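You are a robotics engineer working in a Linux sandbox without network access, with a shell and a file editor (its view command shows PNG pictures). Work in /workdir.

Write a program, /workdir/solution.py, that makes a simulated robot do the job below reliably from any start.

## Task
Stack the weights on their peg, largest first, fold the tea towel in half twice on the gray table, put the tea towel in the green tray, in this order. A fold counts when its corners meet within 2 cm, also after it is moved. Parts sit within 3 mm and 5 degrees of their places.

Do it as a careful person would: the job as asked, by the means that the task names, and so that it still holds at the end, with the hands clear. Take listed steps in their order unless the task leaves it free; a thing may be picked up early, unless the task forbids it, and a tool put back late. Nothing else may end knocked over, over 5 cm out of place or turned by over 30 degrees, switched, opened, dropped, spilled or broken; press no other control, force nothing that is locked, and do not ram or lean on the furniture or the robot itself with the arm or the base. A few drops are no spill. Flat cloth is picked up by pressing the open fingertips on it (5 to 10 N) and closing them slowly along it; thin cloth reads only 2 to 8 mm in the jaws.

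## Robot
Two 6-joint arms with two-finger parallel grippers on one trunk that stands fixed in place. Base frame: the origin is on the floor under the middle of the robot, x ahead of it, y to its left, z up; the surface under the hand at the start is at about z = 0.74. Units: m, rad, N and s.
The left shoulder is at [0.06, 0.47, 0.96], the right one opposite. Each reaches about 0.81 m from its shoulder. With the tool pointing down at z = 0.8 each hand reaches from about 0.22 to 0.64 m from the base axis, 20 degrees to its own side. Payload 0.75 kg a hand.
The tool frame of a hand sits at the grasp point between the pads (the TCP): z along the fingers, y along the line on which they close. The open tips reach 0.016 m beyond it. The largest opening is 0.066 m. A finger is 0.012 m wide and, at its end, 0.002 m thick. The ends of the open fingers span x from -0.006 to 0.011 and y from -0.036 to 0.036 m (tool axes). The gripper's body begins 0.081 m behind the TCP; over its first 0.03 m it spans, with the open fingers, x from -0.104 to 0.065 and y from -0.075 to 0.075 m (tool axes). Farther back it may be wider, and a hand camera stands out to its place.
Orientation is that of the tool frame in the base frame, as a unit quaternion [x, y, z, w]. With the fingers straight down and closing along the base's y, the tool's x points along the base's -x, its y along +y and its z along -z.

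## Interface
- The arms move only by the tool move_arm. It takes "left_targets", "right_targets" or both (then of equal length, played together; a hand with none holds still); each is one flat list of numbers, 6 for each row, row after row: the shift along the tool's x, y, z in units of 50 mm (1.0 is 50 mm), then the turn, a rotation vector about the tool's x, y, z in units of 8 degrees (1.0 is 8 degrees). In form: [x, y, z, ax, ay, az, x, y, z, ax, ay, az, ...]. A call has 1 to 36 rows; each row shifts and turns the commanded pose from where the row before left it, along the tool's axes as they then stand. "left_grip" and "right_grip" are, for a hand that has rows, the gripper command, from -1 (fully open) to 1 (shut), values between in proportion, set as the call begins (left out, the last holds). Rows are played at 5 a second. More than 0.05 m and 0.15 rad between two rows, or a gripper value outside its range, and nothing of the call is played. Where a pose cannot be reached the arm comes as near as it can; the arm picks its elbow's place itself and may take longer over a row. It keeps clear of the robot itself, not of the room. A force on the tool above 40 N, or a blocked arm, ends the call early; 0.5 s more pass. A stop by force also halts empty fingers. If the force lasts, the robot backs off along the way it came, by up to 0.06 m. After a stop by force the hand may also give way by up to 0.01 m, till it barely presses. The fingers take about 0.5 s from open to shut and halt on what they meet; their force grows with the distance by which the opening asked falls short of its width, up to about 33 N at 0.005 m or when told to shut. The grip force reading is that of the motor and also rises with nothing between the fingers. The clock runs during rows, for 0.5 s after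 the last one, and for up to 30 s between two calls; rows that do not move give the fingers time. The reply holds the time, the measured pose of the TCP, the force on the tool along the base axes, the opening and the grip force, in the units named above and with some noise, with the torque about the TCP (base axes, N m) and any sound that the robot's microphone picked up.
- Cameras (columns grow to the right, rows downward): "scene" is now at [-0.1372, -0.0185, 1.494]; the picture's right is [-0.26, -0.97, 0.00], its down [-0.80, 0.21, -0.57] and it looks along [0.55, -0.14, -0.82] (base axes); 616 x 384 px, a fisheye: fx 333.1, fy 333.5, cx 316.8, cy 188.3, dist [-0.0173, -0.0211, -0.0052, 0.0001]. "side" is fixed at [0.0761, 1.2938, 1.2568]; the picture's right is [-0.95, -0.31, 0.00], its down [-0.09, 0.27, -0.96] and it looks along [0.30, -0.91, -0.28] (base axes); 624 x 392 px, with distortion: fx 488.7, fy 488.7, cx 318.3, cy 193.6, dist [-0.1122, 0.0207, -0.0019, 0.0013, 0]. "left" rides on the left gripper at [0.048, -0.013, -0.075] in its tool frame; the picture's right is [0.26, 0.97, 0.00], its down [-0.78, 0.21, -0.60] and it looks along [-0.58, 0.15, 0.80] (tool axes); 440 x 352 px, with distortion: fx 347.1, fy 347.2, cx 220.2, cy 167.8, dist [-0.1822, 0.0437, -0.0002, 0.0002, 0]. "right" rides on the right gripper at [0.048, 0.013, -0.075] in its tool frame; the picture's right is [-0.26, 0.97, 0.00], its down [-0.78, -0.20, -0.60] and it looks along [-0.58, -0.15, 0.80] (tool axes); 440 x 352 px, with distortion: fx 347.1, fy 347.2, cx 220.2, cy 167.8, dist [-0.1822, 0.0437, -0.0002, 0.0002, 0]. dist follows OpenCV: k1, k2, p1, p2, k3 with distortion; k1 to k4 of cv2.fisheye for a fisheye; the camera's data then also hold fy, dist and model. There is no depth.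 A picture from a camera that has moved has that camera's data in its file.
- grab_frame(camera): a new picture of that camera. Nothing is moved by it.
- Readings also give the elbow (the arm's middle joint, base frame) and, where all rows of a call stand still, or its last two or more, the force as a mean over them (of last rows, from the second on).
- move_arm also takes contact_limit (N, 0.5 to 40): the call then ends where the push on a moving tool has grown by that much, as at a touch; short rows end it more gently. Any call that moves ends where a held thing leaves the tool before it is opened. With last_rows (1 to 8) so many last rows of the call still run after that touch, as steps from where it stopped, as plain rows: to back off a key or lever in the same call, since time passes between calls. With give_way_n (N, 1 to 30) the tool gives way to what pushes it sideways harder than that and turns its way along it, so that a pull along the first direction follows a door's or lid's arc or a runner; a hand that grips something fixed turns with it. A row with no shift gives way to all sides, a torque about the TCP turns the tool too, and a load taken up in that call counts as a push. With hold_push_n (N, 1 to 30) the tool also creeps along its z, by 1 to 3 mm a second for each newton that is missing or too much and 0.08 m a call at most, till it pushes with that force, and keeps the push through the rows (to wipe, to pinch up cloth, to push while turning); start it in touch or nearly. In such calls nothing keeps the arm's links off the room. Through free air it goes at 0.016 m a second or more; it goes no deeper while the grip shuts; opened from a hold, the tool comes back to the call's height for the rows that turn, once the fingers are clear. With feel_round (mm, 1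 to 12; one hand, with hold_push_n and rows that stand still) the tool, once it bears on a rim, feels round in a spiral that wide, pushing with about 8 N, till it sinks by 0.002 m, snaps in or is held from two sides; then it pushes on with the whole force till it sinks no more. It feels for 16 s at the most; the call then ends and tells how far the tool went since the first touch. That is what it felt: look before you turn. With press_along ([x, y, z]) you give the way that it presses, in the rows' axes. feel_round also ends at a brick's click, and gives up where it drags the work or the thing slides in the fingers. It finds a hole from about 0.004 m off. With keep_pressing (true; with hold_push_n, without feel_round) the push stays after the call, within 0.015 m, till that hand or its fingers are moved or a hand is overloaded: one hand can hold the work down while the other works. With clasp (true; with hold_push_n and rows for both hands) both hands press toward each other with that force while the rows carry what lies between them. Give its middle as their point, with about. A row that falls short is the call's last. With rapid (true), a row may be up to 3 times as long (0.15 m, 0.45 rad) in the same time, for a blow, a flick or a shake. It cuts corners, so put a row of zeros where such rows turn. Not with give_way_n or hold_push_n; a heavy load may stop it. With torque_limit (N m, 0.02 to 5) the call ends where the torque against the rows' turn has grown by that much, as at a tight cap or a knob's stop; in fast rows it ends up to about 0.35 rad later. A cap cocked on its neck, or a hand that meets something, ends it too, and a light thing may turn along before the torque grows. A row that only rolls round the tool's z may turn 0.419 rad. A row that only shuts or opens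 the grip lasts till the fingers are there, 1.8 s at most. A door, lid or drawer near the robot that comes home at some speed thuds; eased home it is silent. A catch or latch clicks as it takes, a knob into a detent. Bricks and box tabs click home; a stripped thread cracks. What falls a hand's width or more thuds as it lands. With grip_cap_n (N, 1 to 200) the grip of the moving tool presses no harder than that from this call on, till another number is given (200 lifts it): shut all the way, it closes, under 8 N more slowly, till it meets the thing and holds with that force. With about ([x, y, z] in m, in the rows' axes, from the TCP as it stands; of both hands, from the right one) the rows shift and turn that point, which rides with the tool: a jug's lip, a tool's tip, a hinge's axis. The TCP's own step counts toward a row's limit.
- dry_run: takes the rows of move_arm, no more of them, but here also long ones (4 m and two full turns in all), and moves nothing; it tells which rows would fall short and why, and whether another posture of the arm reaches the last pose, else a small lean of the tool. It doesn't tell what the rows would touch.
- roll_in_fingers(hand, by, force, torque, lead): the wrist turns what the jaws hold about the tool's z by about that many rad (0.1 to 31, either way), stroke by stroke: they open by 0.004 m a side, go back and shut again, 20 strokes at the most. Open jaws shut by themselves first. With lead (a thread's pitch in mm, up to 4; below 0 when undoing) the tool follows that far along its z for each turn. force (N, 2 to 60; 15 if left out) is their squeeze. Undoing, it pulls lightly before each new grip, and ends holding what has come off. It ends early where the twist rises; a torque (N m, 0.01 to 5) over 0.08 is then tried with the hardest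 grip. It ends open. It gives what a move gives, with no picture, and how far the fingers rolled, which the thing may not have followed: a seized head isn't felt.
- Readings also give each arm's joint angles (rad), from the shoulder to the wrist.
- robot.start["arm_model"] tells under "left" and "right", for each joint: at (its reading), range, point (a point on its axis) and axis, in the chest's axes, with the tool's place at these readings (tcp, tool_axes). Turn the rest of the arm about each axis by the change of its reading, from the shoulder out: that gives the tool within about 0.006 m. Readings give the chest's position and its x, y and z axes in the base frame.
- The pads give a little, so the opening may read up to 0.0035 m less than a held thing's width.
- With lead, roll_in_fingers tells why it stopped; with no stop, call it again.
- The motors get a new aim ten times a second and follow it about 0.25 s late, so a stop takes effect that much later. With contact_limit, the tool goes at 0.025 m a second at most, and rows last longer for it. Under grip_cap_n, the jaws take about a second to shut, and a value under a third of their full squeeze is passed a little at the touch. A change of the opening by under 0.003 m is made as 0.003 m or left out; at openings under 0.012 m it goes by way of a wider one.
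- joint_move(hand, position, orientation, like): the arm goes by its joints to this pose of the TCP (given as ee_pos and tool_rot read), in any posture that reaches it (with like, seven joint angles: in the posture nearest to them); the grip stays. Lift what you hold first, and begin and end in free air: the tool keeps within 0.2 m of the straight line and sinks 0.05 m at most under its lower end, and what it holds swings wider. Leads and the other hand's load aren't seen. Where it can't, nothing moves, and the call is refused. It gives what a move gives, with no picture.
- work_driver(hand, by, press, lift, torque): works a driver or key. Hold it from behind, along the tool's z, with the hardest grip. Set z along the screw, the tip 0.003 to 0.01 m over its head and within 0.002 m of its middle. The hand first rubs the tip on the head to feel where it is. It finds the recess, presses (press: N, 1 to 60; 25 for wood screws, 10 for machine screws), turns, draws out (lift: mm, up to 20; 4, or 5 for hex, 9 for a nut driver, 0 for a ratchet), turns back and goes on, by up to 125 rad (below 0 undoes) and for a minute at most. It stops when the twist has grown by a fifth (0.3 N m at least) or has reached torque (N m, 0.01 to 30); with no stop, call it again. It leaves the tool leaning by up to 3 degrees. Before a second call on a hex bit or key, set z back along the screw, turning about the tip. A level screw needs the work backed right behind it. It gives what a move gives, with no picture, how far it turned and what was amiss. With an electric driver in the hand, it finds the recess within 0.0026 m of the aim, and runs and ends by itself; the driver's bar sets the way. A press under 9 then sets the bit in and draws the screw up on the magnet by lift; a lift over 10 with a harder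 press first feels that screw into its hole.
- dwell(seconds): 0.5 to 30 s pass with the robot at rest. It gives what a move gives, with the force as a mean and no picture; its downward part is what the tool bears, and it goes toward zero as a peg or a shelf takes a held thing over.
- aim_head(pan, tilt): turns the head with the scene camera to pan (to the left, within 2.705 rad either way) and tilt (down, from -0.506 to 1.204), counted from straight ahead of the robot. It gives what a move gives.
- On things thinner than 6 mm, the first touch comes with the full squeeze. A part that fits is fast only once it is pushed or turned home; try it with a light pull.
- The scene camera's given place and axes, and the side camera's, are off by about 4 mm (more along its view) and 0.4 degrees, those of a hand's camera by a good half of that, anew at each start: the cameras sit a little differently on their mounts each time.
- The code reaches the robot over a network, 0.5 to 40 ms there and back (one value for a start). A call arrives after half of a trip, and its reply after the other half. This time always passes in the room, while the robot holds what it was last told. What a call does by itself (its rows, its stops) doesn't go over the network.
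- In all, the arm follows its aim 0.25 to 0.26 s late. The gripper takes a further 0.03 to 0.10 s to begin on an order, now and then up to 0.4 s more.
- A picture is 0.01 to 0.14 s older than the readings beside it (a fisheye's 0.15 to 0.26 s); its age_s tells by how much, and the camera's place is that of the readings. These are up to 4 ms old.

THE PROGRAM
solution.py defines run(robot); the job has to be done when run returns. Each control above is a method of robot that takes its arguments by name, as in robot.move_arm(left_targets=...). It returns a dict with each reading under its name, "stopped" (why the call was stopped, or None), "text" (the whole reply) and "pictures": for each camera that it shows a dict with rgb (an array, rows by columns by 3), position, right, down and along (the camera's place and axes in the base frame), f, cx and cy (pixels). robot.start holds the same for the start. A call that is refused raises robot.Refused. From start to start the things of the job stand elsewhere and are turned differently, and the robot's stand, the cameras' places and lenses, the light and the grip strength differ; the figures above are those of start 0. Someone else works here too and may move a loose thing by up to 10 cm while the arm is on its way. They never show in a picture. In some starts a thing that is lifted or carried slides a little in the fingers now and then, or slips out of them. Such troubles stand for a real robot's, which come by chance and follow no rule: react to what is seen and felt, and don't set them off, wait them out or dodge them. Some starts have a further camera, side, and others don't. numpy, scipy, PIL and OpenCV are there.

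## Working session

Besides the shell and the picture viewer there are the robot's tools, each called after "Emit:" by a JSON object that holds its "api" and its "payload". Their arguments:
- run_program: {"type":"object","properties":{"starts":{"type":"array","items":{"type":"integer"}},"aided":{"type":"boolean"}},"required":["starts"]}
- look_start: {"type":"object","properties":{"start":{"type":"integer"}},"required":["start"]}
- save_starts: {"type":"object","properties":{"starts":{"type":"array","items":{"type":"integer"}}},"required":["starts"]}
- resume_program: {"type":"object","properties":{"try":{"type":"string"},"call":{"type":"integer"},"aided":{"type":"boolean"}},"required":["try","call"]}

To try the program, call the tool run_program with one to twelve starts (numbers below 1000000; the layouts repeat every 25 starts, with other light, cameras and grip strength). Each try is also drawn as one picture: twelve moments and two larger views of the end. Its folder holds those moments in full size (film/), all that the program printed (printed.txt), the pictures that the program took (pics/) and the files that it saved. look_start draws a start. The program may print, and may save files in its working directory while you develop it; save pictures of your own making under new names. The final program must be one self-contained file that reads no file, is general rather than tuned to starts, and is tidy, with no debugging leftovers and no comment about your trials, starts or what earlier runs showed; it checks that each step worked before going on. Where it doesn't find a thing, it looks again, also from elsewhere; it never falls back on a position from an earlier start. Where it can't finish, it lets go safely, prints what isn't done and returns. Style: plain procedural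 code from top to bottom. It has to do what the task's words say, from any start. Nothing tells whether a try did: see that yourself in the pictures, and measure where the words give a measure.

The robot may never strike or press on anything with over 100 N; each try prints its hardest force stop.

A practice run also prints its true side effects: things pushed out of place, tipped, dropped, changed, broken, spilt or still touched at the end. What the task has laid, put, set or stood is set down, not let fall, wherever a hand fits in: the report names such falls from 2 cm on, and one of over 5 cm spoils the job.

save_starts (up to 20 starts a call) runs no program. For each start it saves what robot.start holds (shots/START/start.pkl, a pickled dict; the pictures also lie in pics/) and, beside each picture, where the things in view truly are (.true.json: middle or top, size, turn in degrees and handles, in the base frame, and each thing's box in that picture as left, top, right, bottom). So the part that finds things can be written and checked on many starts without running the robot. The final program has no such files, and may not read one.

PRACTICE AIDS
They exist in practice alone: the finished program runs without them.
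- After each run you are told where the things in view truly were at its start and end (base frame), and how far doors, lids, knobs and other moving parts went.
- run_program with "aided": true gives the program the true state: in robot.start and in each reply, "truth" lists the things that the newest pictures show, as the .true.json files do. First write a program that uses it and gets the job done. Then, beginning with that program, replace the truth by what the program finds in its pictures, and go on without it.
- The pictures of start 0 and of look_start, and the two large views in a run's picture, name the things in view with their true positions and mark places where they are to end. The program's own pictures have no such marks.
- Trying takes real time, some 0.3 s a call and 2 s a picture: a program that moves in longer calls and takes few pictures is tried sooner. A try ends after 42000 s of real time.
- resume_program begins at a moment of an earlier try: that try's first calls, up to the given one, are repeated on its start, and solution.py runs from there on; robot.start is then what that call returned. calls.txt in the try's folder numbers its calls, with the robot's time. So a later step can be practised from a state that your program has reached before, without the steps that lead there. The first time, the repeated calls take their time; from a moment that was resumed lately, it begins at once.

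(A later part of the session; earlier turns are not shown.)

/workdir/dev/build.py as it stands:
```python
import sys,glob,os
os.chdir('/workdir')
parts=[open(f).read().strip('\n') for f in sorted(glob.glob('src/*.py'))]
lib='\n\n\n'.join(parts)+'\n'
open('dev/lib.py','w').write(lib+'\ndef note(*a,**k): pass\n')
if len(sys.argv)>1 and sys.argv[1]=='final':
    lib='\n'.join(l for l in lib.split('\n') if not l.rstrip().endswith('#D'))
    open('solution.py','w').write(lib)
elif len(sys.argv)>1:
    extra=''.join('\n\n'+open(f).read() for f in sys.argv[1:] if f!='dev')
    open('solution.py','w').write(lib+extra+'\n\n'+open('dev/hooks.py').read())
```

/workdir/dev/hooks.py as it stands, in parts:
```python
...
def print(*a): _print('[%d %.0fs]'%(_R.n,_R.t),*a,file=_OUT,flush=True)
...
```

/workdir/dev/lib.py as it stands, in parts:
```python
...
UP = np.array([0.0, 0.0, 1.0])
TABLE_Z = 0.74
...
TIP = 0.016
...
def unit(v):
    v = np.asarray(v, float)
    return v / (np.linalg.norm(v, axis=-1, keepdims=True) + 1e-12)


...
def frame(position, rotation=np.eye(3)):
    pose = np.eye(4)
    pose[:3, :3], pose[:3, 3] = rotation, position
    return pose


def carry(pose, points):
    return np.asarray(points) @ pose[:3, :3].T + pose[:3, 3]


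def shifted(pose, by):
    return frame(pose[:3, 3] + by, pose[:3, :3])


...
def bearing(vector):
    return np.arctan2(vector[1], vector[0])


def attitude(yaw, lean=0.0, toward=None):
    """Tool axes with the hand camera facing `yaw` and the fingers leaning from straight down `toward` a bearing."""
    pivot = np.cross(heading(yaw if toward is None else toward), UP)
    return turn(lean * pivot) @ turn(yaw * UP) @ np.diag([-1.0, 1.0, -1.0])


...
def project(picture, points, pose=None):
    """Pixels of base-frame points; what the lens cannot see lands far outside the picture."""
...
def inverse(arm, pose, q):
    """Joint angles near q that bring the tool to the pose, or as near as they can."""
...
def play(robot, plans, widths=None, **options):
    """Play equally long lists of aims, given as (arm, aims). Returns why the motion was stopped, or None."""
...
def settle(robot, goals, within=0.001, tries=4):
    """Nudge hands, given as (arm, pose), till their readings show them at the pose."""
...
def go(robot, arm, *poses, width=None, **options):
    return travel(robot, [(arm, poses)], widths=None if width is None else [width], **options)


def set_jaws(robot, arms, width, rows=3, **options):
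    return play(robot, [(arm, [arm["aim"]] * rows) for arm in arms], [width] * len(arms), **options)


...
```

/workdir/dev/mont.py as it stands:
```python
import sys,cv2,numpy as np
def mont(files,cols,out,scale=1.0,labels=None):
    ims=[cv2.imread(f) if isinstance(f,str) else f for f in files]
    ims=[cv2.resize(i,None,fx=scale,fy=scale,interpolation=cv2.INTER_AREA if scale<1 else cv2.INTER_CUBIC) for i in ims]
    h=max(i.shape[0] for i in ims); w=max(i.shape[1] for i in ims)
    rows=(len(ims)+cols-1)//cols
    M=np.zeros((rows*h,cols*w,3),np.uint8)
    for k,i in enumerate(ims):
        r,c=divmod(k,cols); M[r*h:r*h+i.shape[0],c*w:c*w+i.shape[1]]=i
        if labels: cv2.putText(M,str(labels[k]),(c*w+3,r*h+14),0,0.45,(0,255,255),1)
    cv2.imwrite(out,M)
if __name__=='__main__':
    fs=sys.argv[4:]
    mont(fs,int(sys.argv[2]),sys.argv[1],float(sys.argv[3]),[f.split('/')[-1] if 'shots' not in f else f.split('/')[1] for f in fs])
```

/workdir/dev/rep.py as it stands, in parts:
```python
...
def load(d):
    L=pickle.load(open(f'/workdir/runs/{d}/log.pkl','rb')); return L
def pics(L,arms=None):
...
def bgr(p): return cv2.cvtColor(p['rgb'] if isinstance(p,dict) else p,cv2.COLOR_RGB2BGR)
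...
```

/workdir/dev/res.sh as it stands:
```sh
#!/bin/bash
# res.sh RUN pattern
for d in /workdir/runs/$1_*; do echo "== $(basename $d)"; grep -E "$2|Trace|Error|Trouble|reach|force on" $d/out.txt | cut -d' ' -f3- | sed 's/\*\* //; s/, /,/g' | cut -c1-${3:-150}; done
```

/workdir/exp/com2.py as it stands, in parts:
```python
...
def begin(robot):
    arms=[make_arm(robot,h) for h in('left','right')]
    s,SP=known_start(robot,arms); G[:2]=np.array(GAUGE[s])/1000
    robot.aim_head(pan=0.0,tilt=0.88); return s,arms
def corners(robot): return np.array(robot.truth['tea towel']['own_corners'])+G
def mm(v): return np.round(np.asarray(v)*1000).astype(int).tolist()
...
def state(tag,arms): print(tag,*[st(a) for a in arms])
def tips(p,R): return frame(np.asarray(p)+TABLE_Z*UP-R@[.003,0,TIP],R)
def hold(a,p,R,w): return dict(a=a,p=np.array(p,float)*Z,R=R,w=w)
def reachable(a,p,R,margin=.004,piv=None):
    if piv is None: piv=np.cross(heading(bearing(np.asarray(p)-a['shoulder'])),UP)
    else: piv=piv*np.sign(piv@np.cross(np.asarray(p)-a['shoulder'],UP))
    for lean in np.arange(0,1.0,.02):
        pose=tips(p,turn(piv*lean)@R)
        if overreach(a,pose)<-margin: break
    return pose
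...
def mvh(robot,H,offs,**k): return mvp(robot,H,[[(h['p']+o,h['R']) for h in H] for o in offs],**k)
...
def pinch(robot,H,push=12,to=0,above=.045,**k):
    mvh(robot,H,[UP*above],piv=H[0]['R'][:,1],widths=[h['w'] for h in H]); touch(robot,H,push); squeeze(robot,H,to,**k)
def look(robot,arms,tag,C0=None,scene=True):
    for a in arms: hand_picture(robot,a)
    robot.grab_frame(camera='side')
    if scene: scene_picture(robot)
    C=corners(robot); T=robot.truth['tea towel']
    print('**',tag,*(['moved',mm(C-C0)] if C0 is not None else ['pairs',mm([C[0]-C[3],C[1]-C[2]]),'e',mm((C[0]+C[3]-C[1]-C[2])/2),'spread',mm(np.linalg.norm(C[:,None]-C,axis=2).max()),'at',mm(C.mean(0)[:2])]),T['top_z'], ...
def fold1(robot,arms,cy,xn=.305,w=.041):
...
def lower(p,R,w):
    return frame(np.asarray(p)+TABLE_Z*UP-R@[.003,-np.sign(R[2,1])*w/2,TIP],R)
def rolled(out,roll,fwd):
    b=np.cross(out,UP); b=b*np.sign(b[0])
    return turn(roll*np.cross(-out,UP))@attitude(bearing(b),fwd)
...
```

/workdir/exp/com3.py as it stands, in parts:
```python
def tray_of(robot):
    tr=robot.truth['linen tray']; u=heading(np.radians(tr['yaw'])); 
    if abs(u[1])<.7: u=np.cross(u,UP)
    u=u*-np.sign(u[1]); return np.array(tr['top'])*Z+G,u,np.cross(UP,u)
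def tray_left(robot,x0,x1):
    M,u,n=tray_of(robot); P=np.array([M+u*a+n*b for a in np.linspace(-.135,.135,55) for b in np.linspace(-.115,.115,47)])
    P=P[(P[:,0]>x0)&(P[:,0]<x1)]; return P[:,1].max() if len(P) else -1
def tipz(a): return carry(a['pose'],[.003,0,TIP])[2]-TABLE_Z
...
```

```bash
cd /workdir/dev; python3 - <<'EOF'
from rep import *
L=[x for x in load('019_start0')[1:] if x[0]!='note']
for c in (38,41):
    n,kw,r=L[c-1]; print(np.array(kw['right_targets']).reshape(-1,6)*[50,50,50,8,8,8]); print(r['stopped'])
arms,P=pics(load('019_start0'))
ims=[]
for p in P:
    if p['hand']=='side' and p['call'] in(37,40,48):
        px=project(p,[[.34,-.25,.82]])[0]; ims.append(cv2.resize(cv2.getRectSubPix(bgr(p),(140,110),tuple(map(float,px))),None,fx=3.5,fy=3.5,interpolation=cv2.INTER_CUBIC))
ims+=[cv2.resize(bgr(p)[60:170,90:230],None,fx=3.5,fy=3.5,interpolation=cv2.INTER_CUBIC) for p in P if p['hand']=='right' and p['call'] in(36,39,47)]
mont(ims,3,'/workdir/view/a.png',.9,['']*6)
EOF
```

```text
[[ 1.8506  1.6109  4.3728  0.0446  0.443   0.7885]
 [-1.7208  5.1111  4.854   0.037  -0.0673 -0.0852]
 [-1.7268  5.1252  4.8454  0.0351 -0.0675 -0.0856]
 [-1.7258  5.128   4.841   0.0345 -0.0666 -0.0853]
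 [-1.6616  5.1291  4.8363  0.0345 -0.0475 -0.1158]
 [-1.506   5.122   4.8311  0.0365 -0.0009 -0.198 ]
 [-0.7107  2.5675  2.4075  0.0182  0.0152 -0.1321]
 [ 0.     -0.      0.     -0.      0.      0.    ]]
stopped in row 3 (right hand): the force on the tool passed its limit at 50 N (the readings are from after the stop); the commanded pose is now the measured one
[[ 1.7201 -2.6473  8.1092  0.8233  0.6763  0.2317]
 [-2.1801  6.3565  6.0703 -0.0146 -0.047  -0.4086]
 [-1.9799  6.3502  6.0626 -0.0156  0.0231 -0.5253]
 [-2.1574  6.3281  6.0581 -0.015  -0.0104 -0.4752]
 [-1.1831  3.1721  3.0217 -0.0099 -0.0265 -0.2047]]
stopped in row 4 (right hand): the force on the tool passed its limit at 46 N (the readings are from after the stop); the commanded pose is now the measured one
```

View /workdir/view/a.png

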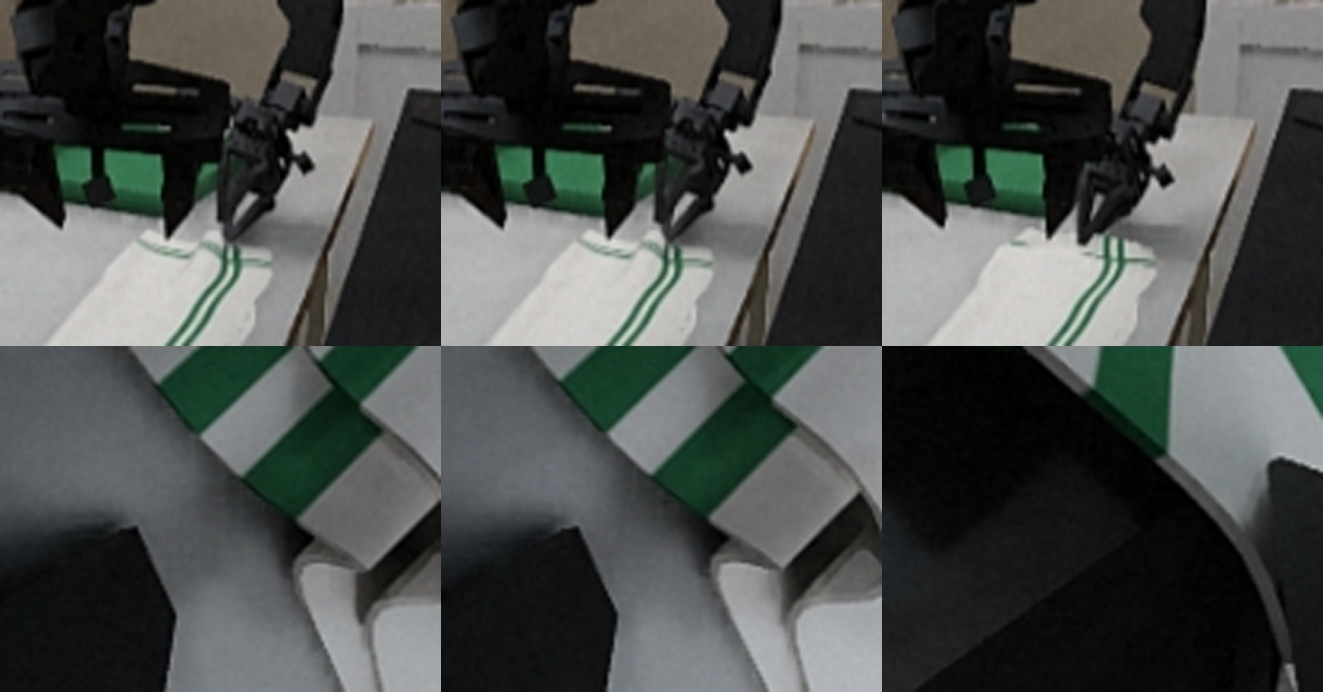

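```bash
cd /workdir
cat > exp/com4.py <<'EOF'
def low_tip(a):
    R=a['pose'][:3,:3]; return carry(a['pose'],[.003,-np.sign(R[2,1])*a['width']/2,TIP])-TABLE_Z*UP
def feel(robot,a,push=6):
    f0=a['force'][2]
    for k in range(8):
        z=a['pose'][2,3]
        q=inverse(a,a['aim'],a['q']); play(robot,[(a,[shifted(a['aim'],-UP*d) for d in(.002,.004)])])
        print('feel',(low_tip(a)*1000).round(1),a['force'])
        if a['force'][2]>max(f0,2)+push: break
    return low_tip(a)[2]
def slide_under(robot,a,E,out,depth,roll,tag,C0,clear=.003,fwd=0):
    R=rolled(out,roll,fwd); w=.066; S=E+out*.014
    go(robot,a,lower(S+UP*.05,R,w),lower(S+UP*.012,R,w),speed=.1,width=w); z=UP*(feel(robot,a)+clear)
    go(robot,a,lower(S+z,R,w),speed=.05,free=False); settle(robot,[(a,lower(S+z,R,w))]); print('ready',(low_tip(a)*1000).round(1),a['q'].round(2)); look(robot,[a],tag+'ready',C0,False)
    for k in range(3):
        if not go(robot,a,lower(E-out*depth+z,R,w),speed=.025,free=False,contact_limit=12): break
        z=z+UP*.002; go(robot,a,lower(low_tip(a)*Z+z,R,w),speed=.05,free=False)
    print('in',(low_tip(a)*1000).round(1),mm(E-out*depth+z)); look(robot,[a],tag+'in',C0,False)
    for x,i,h in((.04,.002,.012),(.018,.005,.022),(0,.007,.029)):
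        for _ in range(2):
            if not go(robot,a,lower(E-out*(depth+i)+z+UP*h,R,max(x,.003)),width=x,speed=.05,rest=0,free=False,grip_cap_n=30): break
    set_jaws(robot,[a],0,rows=1); look(robot,[a],tag+'shut',C0,False)
    return a['width']>.0006
def fold2(robot,arms,v,f,roll,to,inset=.02,over=.004):
    L,main=arms; mine,other=[1,2],[0,3]; C0=corners(robot); C=C0*Z
    out=unit(C[mine].mean(0)-C[other].mean(0)); b=np.cross(UP,out)
    go(robot,L,frame([.3,.42,1.1],attitude(-np.pi/2,.6)))
    E=C[mine].mean(0)+b*v
    H=[hold(main,E-out*inset,attitude(bearing(-out),0),.066)]; pinch(robot,H,10,to=to,above=.06); z=UP*(tipz(main)+.003)
    mvh(robot,H,[UP*.06],speed=.08); look(robot,[main],'arch',C0,False)
    if not slide_under(robot,main,E,out,f,roll,'',C0): return None,None
    def mv(*ws,speed=.1,o=out,**k): return go(robot,main,*[tips(p,rolled(o,r,0)) for p,r in ws],speed=speed,**k)
    yT=.05
    p=carry(main['pose'],[.003,0,TIP])*Z; top=np.array([p[0],yT-.28,.24])
    mv((p+UP*.1,.6),(top,.2)); look(robot,[main],'up')
    T=(corners(robot)*Z)[other].mean(0)
    if T[1]>yT+.003: top=top+Y*(yT-T[1]); mv((top,.2)); look(robot,[main],'up2')
    T=(corners(robot)*Z)[other].mean(0); out=unit(top*Z-(T+b*v)); b=np.cross(UP,out); P=T+b*v+out*(f+over)
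    mv(*[(P+out*d+UP*z,0) for d,z in((.2,.205),(.13,.15),(.07,.09))],o=out); look(robot,arms,'half')
    T=(corners(robot)*Z)[other].mean(0); P=T+b*v+out*(f+over)
    mv((P+out*.015+UP*.03+z,0),(P+UP*.009+z,0),o=out,speed=.07); state('down',[main]); print('P',mm(P)); look(robot,arms,'down')
    set_jaws(robot,[main],.066,rows=1); mv((P+UP*.06,0),(P+UP*.1+out*.05,0),o=out); look(robot,arms,'fold2')
    return out,z
def transfer(robot,arms,out,z,depth,roll):
    L,Rr=arms; C0=corners(robot); C=C0*Z; b=np.cross(UP,out); E=C.mean(0)+b*.078+out*.21
    if not slide_under(robot,Rr,E,out,depth,roll,'t-',None): return
    def tv(*ws,speed=.08): go(robot,Rr,*[reachable(Rr,q+UP*h,rolled(unit(o),r,0),piv=unit(o)) for q,h,o,r in ws],speed=speed)
    p=carry(Rr['pose'],[.003,0,TIP])*Z; M,u,n=tray_of(robot); gate=M-u*.135
    if (gate-p)@out<.06: gate=gate+u*(.06-(gate-p)@out)
    d=unit(gate-p); mid=unit(d+u)
    tv((p+d*.03,.06,out,.8),(gate,.065,mid,.7)); look(robot,arms,'t-gate')
    tv((M+u*.02,.07,u,.7)); look(robot,arms,'t-over')
    tv((M+u*.09,.06,u,.6),(M+u*.085,.014+z[2],u,.3)); look(robot,[Rr],'t-down')
    set_jaws(robot,[Rr],.03,rows=1); tv((M+u*.095,.035,u,.3),(M+u*.11,.08,u,.3),(M,.17,u,0)); look(robot,arms,'tray')
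    C=corners(robot)-M; print('** intray',mm(np.c_[C@u,C@n,C[:,2]-.744]))
EOF
cat > exp/cloth13.py <<'EOF'
def run(robot):
    s,arms=begin(robot); L,Rr=arms
    v,f,roll,to,depth={2:(.065,.024,1.05,.03,.03),5:(.07,.024,1.05,.022,.035),8:(.065,.024,.92,.03,.03),9:(.06,.03,1.05,.03,.04),10:(.065,.024,.92,.022,.035),13:(.07,.03,1.0,.026,.035),24:(.065,.024,1.1,.026,.03)}[s]
    edge={2:.292,5:.292,13:.192,15:.192}.get(s,.242); xn=max(edge+.02,.28)
    cy=max(corners(robot)[:,1].mean()-.03,tray_left(robot,xn,xn+.13)+.23+.14)
    fold1(robot,arms,cy,xn)
    out,z=fold2(robot,arms,v,f,roll,to)
    if out is not None: transfer(robot,arms,out,z,depth,roll)
EOF
python3 dev/build.py exp/known.py exp/com2.py exp/com3.py exp/com4.py exp/cloth13.py
```

```text
(no output)
```

Emit:
{"api": "run_program", "payload": {"starts": [2,5,8,9,10,13,24], "aided": true}}

```text
start 2: the program ran to its end; ended at 95 s after 95 calls; force stops 0; side effects: none; picture: runs/020_start2/film.png
truly, at the start (base frame, m): peg stand middle [0.672, 0.369, 0.793], turned 82.0 degrees; blue pattern weight middle [0.34, 0.391, 0.753], turned 134.0 degrees; orange pattern weight middle [0.497, 0.255, 0.756], turned -150.0 degrees; purple pattern weight middle [0.423, 0.314, 0.756], turned -87.0 degrees; yellow pattern weight middle [0.49, 0.383, 0.756], turned 88.0 degrees; red pattern weight middle [0.546, 0.4, 0.756], turned 56.0 degrees; tea towel middle [0.557, -0.019, 0.741], its own corners [[0.396, 0.211, 0.741], [0.397, -0.232, 0.741], [0.712, -0.242, 0.742], [0.712, 0.201, 0.741]], 100% lying open; gray table top [0.682, -0.18, 0.74], turned 90.0 degrees; linen tray top [0.644, -0.425, 0.744], turned -99.0 degrees; weights board middle [0.503, 0.338, 0.744], turned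 88.0 degrees
truly, at the end (base frame, m): peg stand middle [0.672, 0.369, 0.793], turned 82.0 degrees; blue pattern weight middle [0.34, 0.391, 0.753], turned 134.0 degrees; orange pattern weight middle [0.497, 0.255, 0.756], turned -150.0 degrees; purple pattern weight middle [0.423, 0.314, 0.756], turned -87.0 degrees; yellow pattern weight middle [0.49, 0.383, 0.756], turned 88.0 degrees; red pattern weight middle [0.546, 0.4, 0.756], turned 56.0 degrees; tea towel middle [0.376, -0.081, 0.746], its own corners [[0.306, 0.051, 0.741], [0.304, 0.029, 0.745], [0.399, -0.182, 0.756], [0.318, 0.05, 0.741]], 30% lying open; gray table top [0.682, -0.18, 0.74], turned 90.0 degrees; linen tray top [0.644, -0.425, 0.744], turned -99.0 degrees; green tray middle [0.644, -0.425, 0.755], turned -99.0 degrees; weights board middle [0.503, 0.338, 0.744], turned 88.0 degrees

start 5: the program ran to its end; ended at 105 s after 101 calls; force stops 0; side effects: none; picture: runs/020_start5/film.png
truly, at the start (base frame, m): peg stand middle [0.636, 0.272, 0.795], turned -80.0 degrees; blue pattern weight middle [0.335, 0.278, 0.753], turned -98.0 degrees; orange pattern weight middle [0.522, 0.19, 0.754], turned 65.0 degrees; purple pattern weight middle [0.47, 0.297, 0.756], turned 167.0 degrees; yellow pattern weight middle [0.568, 0.359, 0.756], turned -22.0 degrees; red pattern weight middle [0.376, 0.19, 0.752], turned -35.0 degrees; tea towel middle [0.521, -0.053, 0.741], its own corners [[0.359, 0.177, 0.741], [0.361, -0.267, 0.741], [0.677, -0.276, 0.742], [0.675, 0.167, 0.741]], 100% lying open; gray table top [0.682, -0.23, 0.74], turned 90.0 degrees; linen tray top [0.599, -0.489, 0.744], turned -84.0 degrees
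truly, at the end (base frame, m): peg stand middle [0.636, 0.272, 0.795], turned -80.0 degrees; blue pattern weight middle [0.335, 0.278, 0.753], turned -98.0 degrees; orange pattern weight middle [0.522, 0.19, 0.754], turned 65.0 degrees; purple pattern weight middle [0.47, 0.297, 0.756], turned 167.0 degrees; yellow pattern weight middle [0.568, 0.359, 0.756], turned -22.0 degrees; red pattern weight middle [0.376, 0.19, 0.752], turned -35.0 degrees; tea towel middle [0.378, -0.076, 0.747], its own corners [[0.3, 0.054, 0.741], [0.32, 0.039, 0.746], [0.396, -0.184, 0.758], [0.323, 0.061, 0.741]], 30% lying open; gray table top [0.682, -0.23, 0.74], turned 90.0 degrees; linen tray top [0.599, -0.489, 0.744], turned -84.0 degrees; green tray middle [0.599, -0.489, 0.755], turned -84.0 degrees; weights board middle [0.502, 0.295, 0.744], turned 90.0 degrees

start 8: the program ran to its end; ended at 90 s after 94 calls; force stops 0; side effects: none; picture: runs/020_start8/film.png
truly, at the start (base frame, m): peg stand middle [0.597, 0.278, 0.792], turned -97.0 degrees; blue pattern weight middle [0.297, 0.421, 0.755], turned 11.0 degrees; orange pattern weight middle [0.418, 0.283, 0.753], turned -77.0 degrees; purple pattern weight middle [0.289, 0.319, 0.753], turned -33.0 degrees; yellow pattern weight middle [0.443, 0.368, 0.756], turned 48.0 degrees; red pattern weight middle [0.541, 0.384, 0.756], turned -114.0 degrees; tea towel middle [0.471, 0.047, 0.741], its own corners [[0.309, 0.277, 0.741], [0.311, -0.167, 0.741], [0.627, -0.176, 0.742], [0.625, 0.267, 0.741]], 100% lying open; gray table top [0.632, -0.13, 0.74], turned 90.0 degrees; linen tray top [0.594, -0.374, 0.744], turned -68.0 degrees; weights board middle [0.452, 0.395, 0.744],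 turned 90.0 degrees
truly, at the end (base frame, m): peg stand middle [0.588, 0.279, 0.792], turned -127.0 degrees; blue pattern weight middle [0.297, 0.421, 0.755], turned 11.0 degrees; orange pattern weight middle [0.418, 0.282, 0.752], turned -76.0 degrees; purple pattern weight middle [0.289, 0.319, 0.753], turned -33.0 degrees; yellow pattern weight middle [0.443, 0.368, 0.756], turned 48.0 degrees; red pattern weight middle [0.541, 0.384, 0.756], turned -114.0 degrees; tea towel middle [0.341, -0.072, 0.747], its own corners [[0.268, 0.053, 0.741], [0.285, 0.053, 0.749], [0.358, -0.172, 0.76], [0.285, 0.064, 0.741]], 30% lying open; gray table top [0.632, -0.13, 0.74], turned 90.0 degrees; linen tray top [0.594, -0.374, 0.744], turned -68.0 degrees; green tray middle [0.594, -0.374, 0.755], turned -68.0 degrees; weights board middle [0.452, 0.395, 0.744], turned 90.0 degrees

start 9: the program ran to its end; ended at 107 s after 114 calls; force stops 0; side effects: none; picture: runs/020_start9/film.png
truly, at the start (base frame, m): peg stand middle [0.317, 0.406, 0.795], turned -172.0 degrees; blue pattern weight middle [0.456, 0.31, 0.756], turned -177.0 degrees; orange pattern weight middle [0.614, 0.393, 0.753], turned 12.0 degrees; purple pattern weight middle [0.338, 0.278, 0.756], turned -174.0 degrees; yellow pattern weight middle [0.613, 0.316, 0.753], turned -90.0 degrees; red pattern weight middle [0.427, 0.252, 0.756], turned -97.0 degrees; tea towel middle [0.479, -0.013, 0.741], its own corners [[0.314, 0.214, 0.741], [0.323, -0.229, 0.741], [0.638, -0.233, 0.742], [0.63, 0.209, 0.741]], 100% lying open; gray table top [0.632, -0.18, 0.74], turned 90.0 degrees; linen tray top [0.591, -0.407, 0.744], turned -66.0 degrees; weights board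 middle [0.452, 0.345, 0.744], turned 90.0 degrees
truly, at the end (base frame, m): peg stand middle [0.317, 0.406, 0.795], turned -172.0 degrees; blue pattern weight middle [0.456, 0.31, 0.756], turned -177.0 degrees; orange pattern weight middle [0.614, 0.393, 0.753], turned 12.0 degrees; purple pattern weight middle [0.338, 0.278, 0.756], turned -174.0 degrees; yellow pattern weight middle [0.613, 0.316, 0.753], turned -90.0 degrees; red pattern weight middle [0.427, 0.252, 0.756], turned -97.0 degrees; tea towel middle [0.594, -0.406, 0.751], its own corners [[0.506, -0.301, 0.772], [0.523, -0.319, 0.752], [0.523, -0.324, 0.753], [0.505, -0.302, 0.754]], 27% lying open; gray table top [0.632, -0.18, 0.74], turned 90.0 degrees; linen tray top [0.591, -0.407, 0.744], turned -66.0 degrees; green tray middle [0.591, -0.407, 0.755], turned -66.0 degrees; weights board middle [0.452, 0.345, 0.744], turned 90.0 degrees

start 10: the program ran to its end; ended at 95 s after 95 calls; force stops 0; side effects: none; picture: runs/020_start10/film.png
truly, at the start (base frame, m): peg stand middle [0.617, 0.24, 0.792], turned -57.0 degrees; blue pattern weight middle [0.453, 0.34, 0.756], turned 21.0 degrees; orange pattern weight middle [0.442, 0.24, 0.754], turned 91.0 degrees; purple pattern weight middle [0.294, 0.302, 0.754], turned 67.0 degrees; yellow pattern weight middle [0.615, 0.379, 0.752], turned -8.0 degrees; red pattern weight middle [0.538, 0.448, 0.753], turned -175.0 degrees; tea towel middle [0.471, -0.003, 0.741], its own corners [[0.309, 0.227, 0.741], [0.311, -0.217, 0.741], [0.627, -0.226, 0.742], [0.625, 0.217, 0.741]], 100% lying open; gray table top [0.632, -0.18, 0.74], turned 90.0 degrees; linen tray top [0.613, -0.431, 0.744], turned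 -102.0 degrees
truly, at the end (base frame, m): peg stand middle [0.615, 0.238, 0.792], turned -58.0 degrees; blue pattern weight middle [0.453, 0.34, 0.756], turned 21.0 degrees; orange pattern weight middle [0.442, 0.24, 0.754], turned 91.0 degrees; purple pattern weight middle [0.294, 0.302, 0.754], turned 67.0 degrees; yellow pattern weight middle [0.615, 0.379, 0.752], turned -8.0 degrees; red pattern weight middle [0.538, 0.448, 0.753], turned -175.0 degrees; tea towel middle [0.358, -0.083, 0.746], its own corners [[0.281, 0.044, 0.741], [0.293, 0.032, 0.747], [0.36, -0.186, 0.757], [0.31, 0.055, 0.741]], 30% lying open; gray table top [0.632, -0.18, 0.74], turned 90.0 degrees; linen tray top [0.613, -0.431, 0.744], turned -102.0 degrees; green tray middle [0.613, -0.431, 0.755], turned -102.0 degrees; weights board middle [0.451, 0.343, 0.744], turned 92.0 degrees

start 13: the program ran to its end; ended at 114 s after 120 calls; force stops 0; side effects: none; picture: runs/020_start13/film.png
truly, at the start (base frame, m): peg stand middle [0.38, 0.297, 0.795], turned -177.0 degrees; blue pattern weight middle [0.484, 0.282, 0.756], turned -167.0 degrees; orange pattern weight middle [0.391, 0.135, 0.755], turned 71.0 degrees; purple pattern weight middle [0.299, 0.328, 0.756], turned 85.0 degrees; yellow pattern weight middle [0.292, 0.262, 0.756], turned -17.0 degrees; red pattern weight middle [0.565, 0.159, 0.754], turned -138.0 degrees; tea towel middle [0.421, -0.103, 0.741], its own corners [[0.259, 0.127, 0.741], [0.262, -0.316, 0.741], [0.577, -0.326, 0.742], [0.575, 0.118, 0.741]], 100% lying open; gray table top [0.582, -0.28, 0.74], turned 90.0 degrees; linen tray top [0.484, -0.544, 0.744], turned -67.0 degrees; weights board middle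 [0.413, 0.234, 0.744], turned 87.0 degrees
truly, at the end (base frame, m): peg stand middle [0.38, 0.297, 0.795], turned -177.0 degrees; blue pattern weight middle [0.484, 0.282, 0.756], turned -167.0 degrees; orange pattern weight middle [0.391, 0.135, 0.755], turned 71.0 degrees; purple pattern weight middle [0.299, 0.328, 0.756], turned 85.0 degrees; yellow pattern weight middle [0.292, 0.262, 0.756], turned -17.0 degrees; red pattern weight middle [0.565, 0.159, 0.754], turned -138.0 degrees; tea towel middle [0.475, -0.541, 0.75], its own corners [[0.362, -0.453, 0.767], [0.385, -0.471, 0.751], [0.386, -0.481, 0.751], [0.367, -0.457, 0.746]], 27% lying open; gray table top [0.582, -0.28, 0.74], turned 90.0 degrees; linen tray top [0.484, -0.544, 0.744], turned -67.0 degrees; green tray middle [0.484, -0.544, 0.755], turned -67.0 degrees; weights board middle [0.413, 0.234, 0.744], turned 87.0 degrees

start 24: the program ran to its end; ended at 95 s after 96 calls; force stops 0; side effects: none; picture: runs/020_start24/film.png
truly, at the start (base frame, m): peg stand middle [0.591, 0.307, 0.795], turned 87.0 degrees; blue pattern weight middle [0.301, 0.292, 0.756], turned 16.0 degrees; orange pattern weight middle [0.465, 0.177, 0.756], turned 170.0 degrees; purple pattern weight middle [0.366, 0.218, 0.756], turned 107.0 degrees; yellow pattern weight middle [0.292, 0.181, 0.755], turned -12.0 degrees; red pattern weight middle [0.578, 0.192, 0.756], turned 101.0 degrees; tea towel middle [0.466, -0.12, 0.741], its own corners [[0.305, 0.11, 0.741], [0.306, -0.333, 0.741], [0.622, -0.343, 0.742], [0.62, 0.1, 0.741]], 100% lying open; gray table top [0.632, -0.28, 0.74], turned 90.0 degrees; linen tray top [0.553, -0.553, 0.744], turned -90.0 degrees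; weights board middle [0.447, 0.244, 0.744], turned 89.0 degrees
truly, at the end (base frame, m): peg stand middle [0.591, 0.307, 0.795], turned 87.0 degrees; blue pattern weight middle [0.301, 0.292, 0.756], turned 16.0 degrees; orange pattern weight middle [0.465, 0.177, 0.756], turned 170.0 degrees; purple pattern weight middle [0.366, 0.218, 0.756], turned 107.0 degrees; yellow pattern weight middle [0.292, 0.181, 0.755], turned -12.0 degrees; red pattern weight middle [0.578, 0.192, 0.756], turned 101.0 degrees; tea towel middle [0.346, -0.076, 0.747], its own corners [[0.274, 0.06, 0.741], [0.286, 0.042, 0.747], [0.367, -0.183, 0.761], [0.285, 0.054, 0.741]], 30% lying open; gray table top [0.632, -0.28, 0.74], turned 90.0 degrees; linen tray top [0.553, -0.553, 0.744], turned -90.0 degrees; green tray middle [0.553, -0.553, 0.755], turned -90.0 degrees; weights board middle [0.447, 0.244, 0.744], turned 89.0 degrees
```

```bash
cd /workdir; dev/res.sh 020 '\*\* (arch|in|shut|fold2|t-shut|tray) |\] ready ' 88; grep feel runs/020_start2/out.txt | head -5; cd dev; python3 tags.py 020 2,8,24,9,13 'arch|ready|in|shut' right 4 0.7
```

```text
== 020_start10
arch moved [[-2,-6,0],[13,-5,3],[8,-2,0],[-2,-5,0]] 0.759 0.51 [22.7]
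ready [ 342.7 -263.2    6. ] [ 0.2   0.53  2.33  1.56  0.86 -1.2 ]
in moved [[-2,-6,0],[11,-3,-1],[19,1,0],[-2,-5,0]] 0.769 0.51 [65.7]
shut moved [[-2,-6,0],[11,-3,12],[11,-2,0],[-2,-5,0]] 0.782 0.51 [1.4]
fold2 pairs [[-29,-11,0],[-67,218,-10]] e [-31,126,-11] spread 247 at [305,-14] 0.78 0.3
ready [ 375.2 -240.7    6.5] [ 0.24  0.58  2.19  1.52  0.85 -1.06]
t-shut pairs [[-29,-11,0],[-67,218,-10]] e [-31,126,-11] spread 247 at [305,-14] 0.78 0.
== 020_start13
arch moved [[-3,-5,-2],[11,-5,0],[8,-4,0],[-1,-5,-3]] 0.773 0.5 [26.5]
ready [ 355.1 -298.4    5.8] [ 0.06  0.56  2.3   1.37  0.95 -1.29]
in moved [[-3,-5,-2],[19,6,1],[19,7,0],[-1,-5,-3]] 0.773 0.49 [65.5]
shut moved [[-3,-5,-2],[23,4,11],[21,6,19],[-1,-5,-3]] 0.778 0.49 [2.1]
fold2 pairs [[-6,12,0],[2,7,-1]] e [-11,9,-8] spread 24 at [286,50] 0.776 0.26 [65.8,66.
ready [ 366.2 -175.5    4.7] [ 0.45  0.6   2.15  1.65  0.81 -1.17]
t-shut pairs [[-6,13,0],[2,7,0]] e [-12,7,-7] spread 23 at [278,68] 0.781 0.25 [2.1]
tray pairs [[-5,4,21],[-1,10,0]] e [-21,21,5] spread 40 at [375,-467] 0.776 0.27 [65.8,3
== 020_start2
arch moved [[1,-2,0],[-4,-1,0],[-6,0,0],[1,-2,0]] 0.756 0.53 [29.1]
ready [ 389.5 -284.9    1.2] [ 0.06  0.65  2.14  1.37  1.03 -1.12]
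in moved [[1,-2,0],[-1,0,0],[2,1,0],[1,-1,0]] 0.762 0.52 [65.9]
shut moved [[1,-2,0],[0,1,14],[-5,0,0],[1,-1,0]] 0.784 0.52 [1.9]
fold2 pairs [[-12,1,0],[-95,211,-11]] e [-40,127,-10] spread 251 at [330,-14] 0.778 0.3 
ready [ 417.  -234.6    2. ] [ 0.19  0.7   2.    1.41  1.01 -1.  ]
t-shut pairs [[-12,1,0],[-95,211,-11]] e [-40,127,-10] spread 251 at [330,-14] 0.778 0.3
== 020_start24
arch moved [[-2,-3,0],[11,-2,0],[9,0,0],[-1,-3,0]] 0.76 0.5 [26.5]
ready [ 344.3 -379.6    4.1] [-0.32  0.65  2.26  1.24  1.19 -1.36]
in moved [[-2,-3,0],[10,0,-1],[18,2,0],[-1,-3,0]] 0.764 0.5 [66.0]
shut moved [[-2,-3,0],[13,0,10],[10,0,0],[-1,-3,0]] 0.782 0.51 [1.5]
fold2 pairs [[-11,6,0],[-81,225,-14]] e [-47,128,-13] spread 261 at [302,-9] 0.786 0.3 [
ready [ 381.  -232.8    4.4] [ 0.16  0.68  2.13  1.63  1.08 -1.24]
t-shut pairs [[-11,6,0],[-81,225,-14]] e [-47,128,-13] spread 261 at [302,-9] 0.786 0.3 
== 020_start5
arch moved [[-1,-4,0],[15,-3,1],[12,-1,0],[-1,-1,0]] 0.759 0.51 [22.5]
ready [ 383.4 -316.6    8. ] [-0.04  0.64  2.17  1.34  1.14 -1.18]
in moved [[-1,-4,0],[9,-1,0],[22,2,0],[-1,-1,0]] 0.759 0.51 [66.0]
shut moved [[-1,-4,0],[19,-1,4],[16,1,0],[-1,-1,0]] 0.78 0.51 [1.5]
fold2 pairs [[-23,-7,0],[-76,223,-12]] e [-47,130,-11] spread 257 at [344,-11] 0.784 0.3
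ready [ 414.5 -237.7    5.4] [ 0.18  0.69  2.03  1.49  1.07 -1.06]
t-shut pairs [[-23,-7,0],[-76,223,-12]] e [-47,130,-11] spread 257 at [344,-11] 0.784 0.
== 020_start8
arch moved [[-2,-4,0],[10,-2,0],[10,-2,0],[-2,-4,0]] 0.76 0.51 [31.2]
ready [ 344.9 -213.3    2.2] [ 0.34  0.55  2.26  1.67  0.84 -1.17]
in moved [[-2,-4,0],[8,0,-1],[20,2,0],[-2,-4,0]] 0.763 0.5 [66.0]
shut moved [[-2,-4,0],[9,-1,12],[8,-2,0],[-2,-4,0]] 0.784 0.51 [1.8]
fold2 pairs [[-17,-11,0],[-73,225,-11]] e [-45,118,-14] spread 248 at [301,-1] 0.787 0.3
ready [ 378.7 -224.5    2.4] [ 0.27  0.59  2.14  1.53  0.88 -1.07]
t-shut pairs [[-17,-11,0],[-73,225,-11]] e [-45,118,-14] spread 248 at [301,-1] 0.787 0.
== 020_start9
arch moved [[1,-5,0],[3,-2,0],[1,0,0],[0,-4,0]] 0.757 0.51 [30.8]
ready [ 337.3 -275.3   10.5] [ 0.12  0.58  2.32  1.53  1.06 -1.25]
in moved [[1,-5,0],[10,2,-1],[16,6,1],[0,-4,0]] 0.76 0.5 [65.6]
shut moved [[1,-5,0],[14,11,22],[16,12,28],[0,-4,0]] 0.782 0.5 [2.2]
fold2 pairs [[-2,12,0],[-2,5,-3]] e [-7,9,-10] spread 23 at [294,58] 0.787 0.27 [66.0,65
ready [ 361.9 -167.9   13.6] [ 0.42  0.65  2.14  1.79  1.01 -1.11]
t-shut pairs [[-3,11,0],[-1,4,-2]] e [-7,9,-9] spread 21 at [284,78] 0.787 0.25 [2.4]
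tray pairs [[1,1,18],[0,5,-1]] e [-17,20,11] spread 34 at [514,-315] 0.792 0.27 [66.0,30
[35 51s] feel [ 387.6 -281.8    9. ] [-3.5 -0.1  2.7]
[36 52s] feel [ 387.6 -282.     4.3] [-2.8  0.   2. ]
[37 53s] feel [ 387.7 -282.1    0.1] [-3.7  0.4  3. ]
[38 54s] feel [ 388.1 -282.    -1.4] [-7.5 -5.4 11.3]
[78 83s] feel [ 413.8 -231.3    8.4] [-3.1 -0.1  3. ]
20
```

View /workdir/view/a.png

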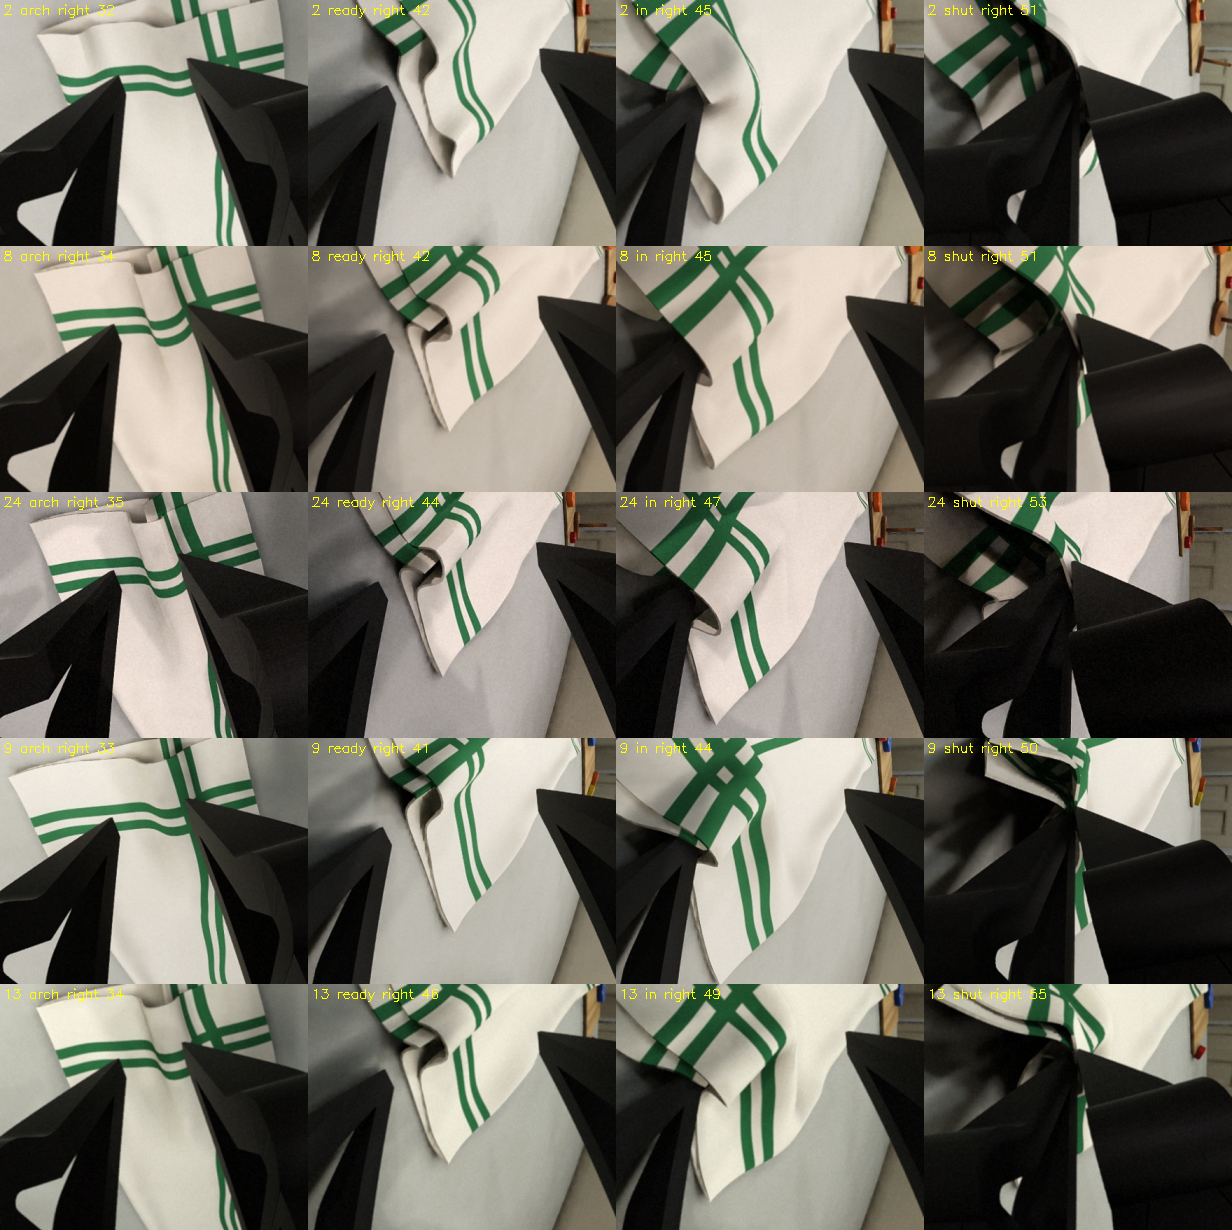

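```bash
cd /workdir/dev; python3 - <<'EOF'
from rep import *
ims=[];lb=[]
for s,cs in((8,(42,45,51)),(13,(46,49,55))):
    arms,P=pics(load(f'020_start{s}'))
    for p in P:
        if p['hand']=='right' and p['call'] in cs:
            x=60 if p['call']==cs[2] else 30
            im=(255*(bgr(p)[0:230,x:x+220]/255.)**.55).astype(np.uint8); ims.append(cv2.resize(im,None,fx=2,fy=2,interpolation=cv2.INTER_CUBIC)); lb.append(f"{s} {p['call']}")
mont(ims,3,'/workdir/view/a.png',1,lb)
EOF
```

```text
(no output)
```

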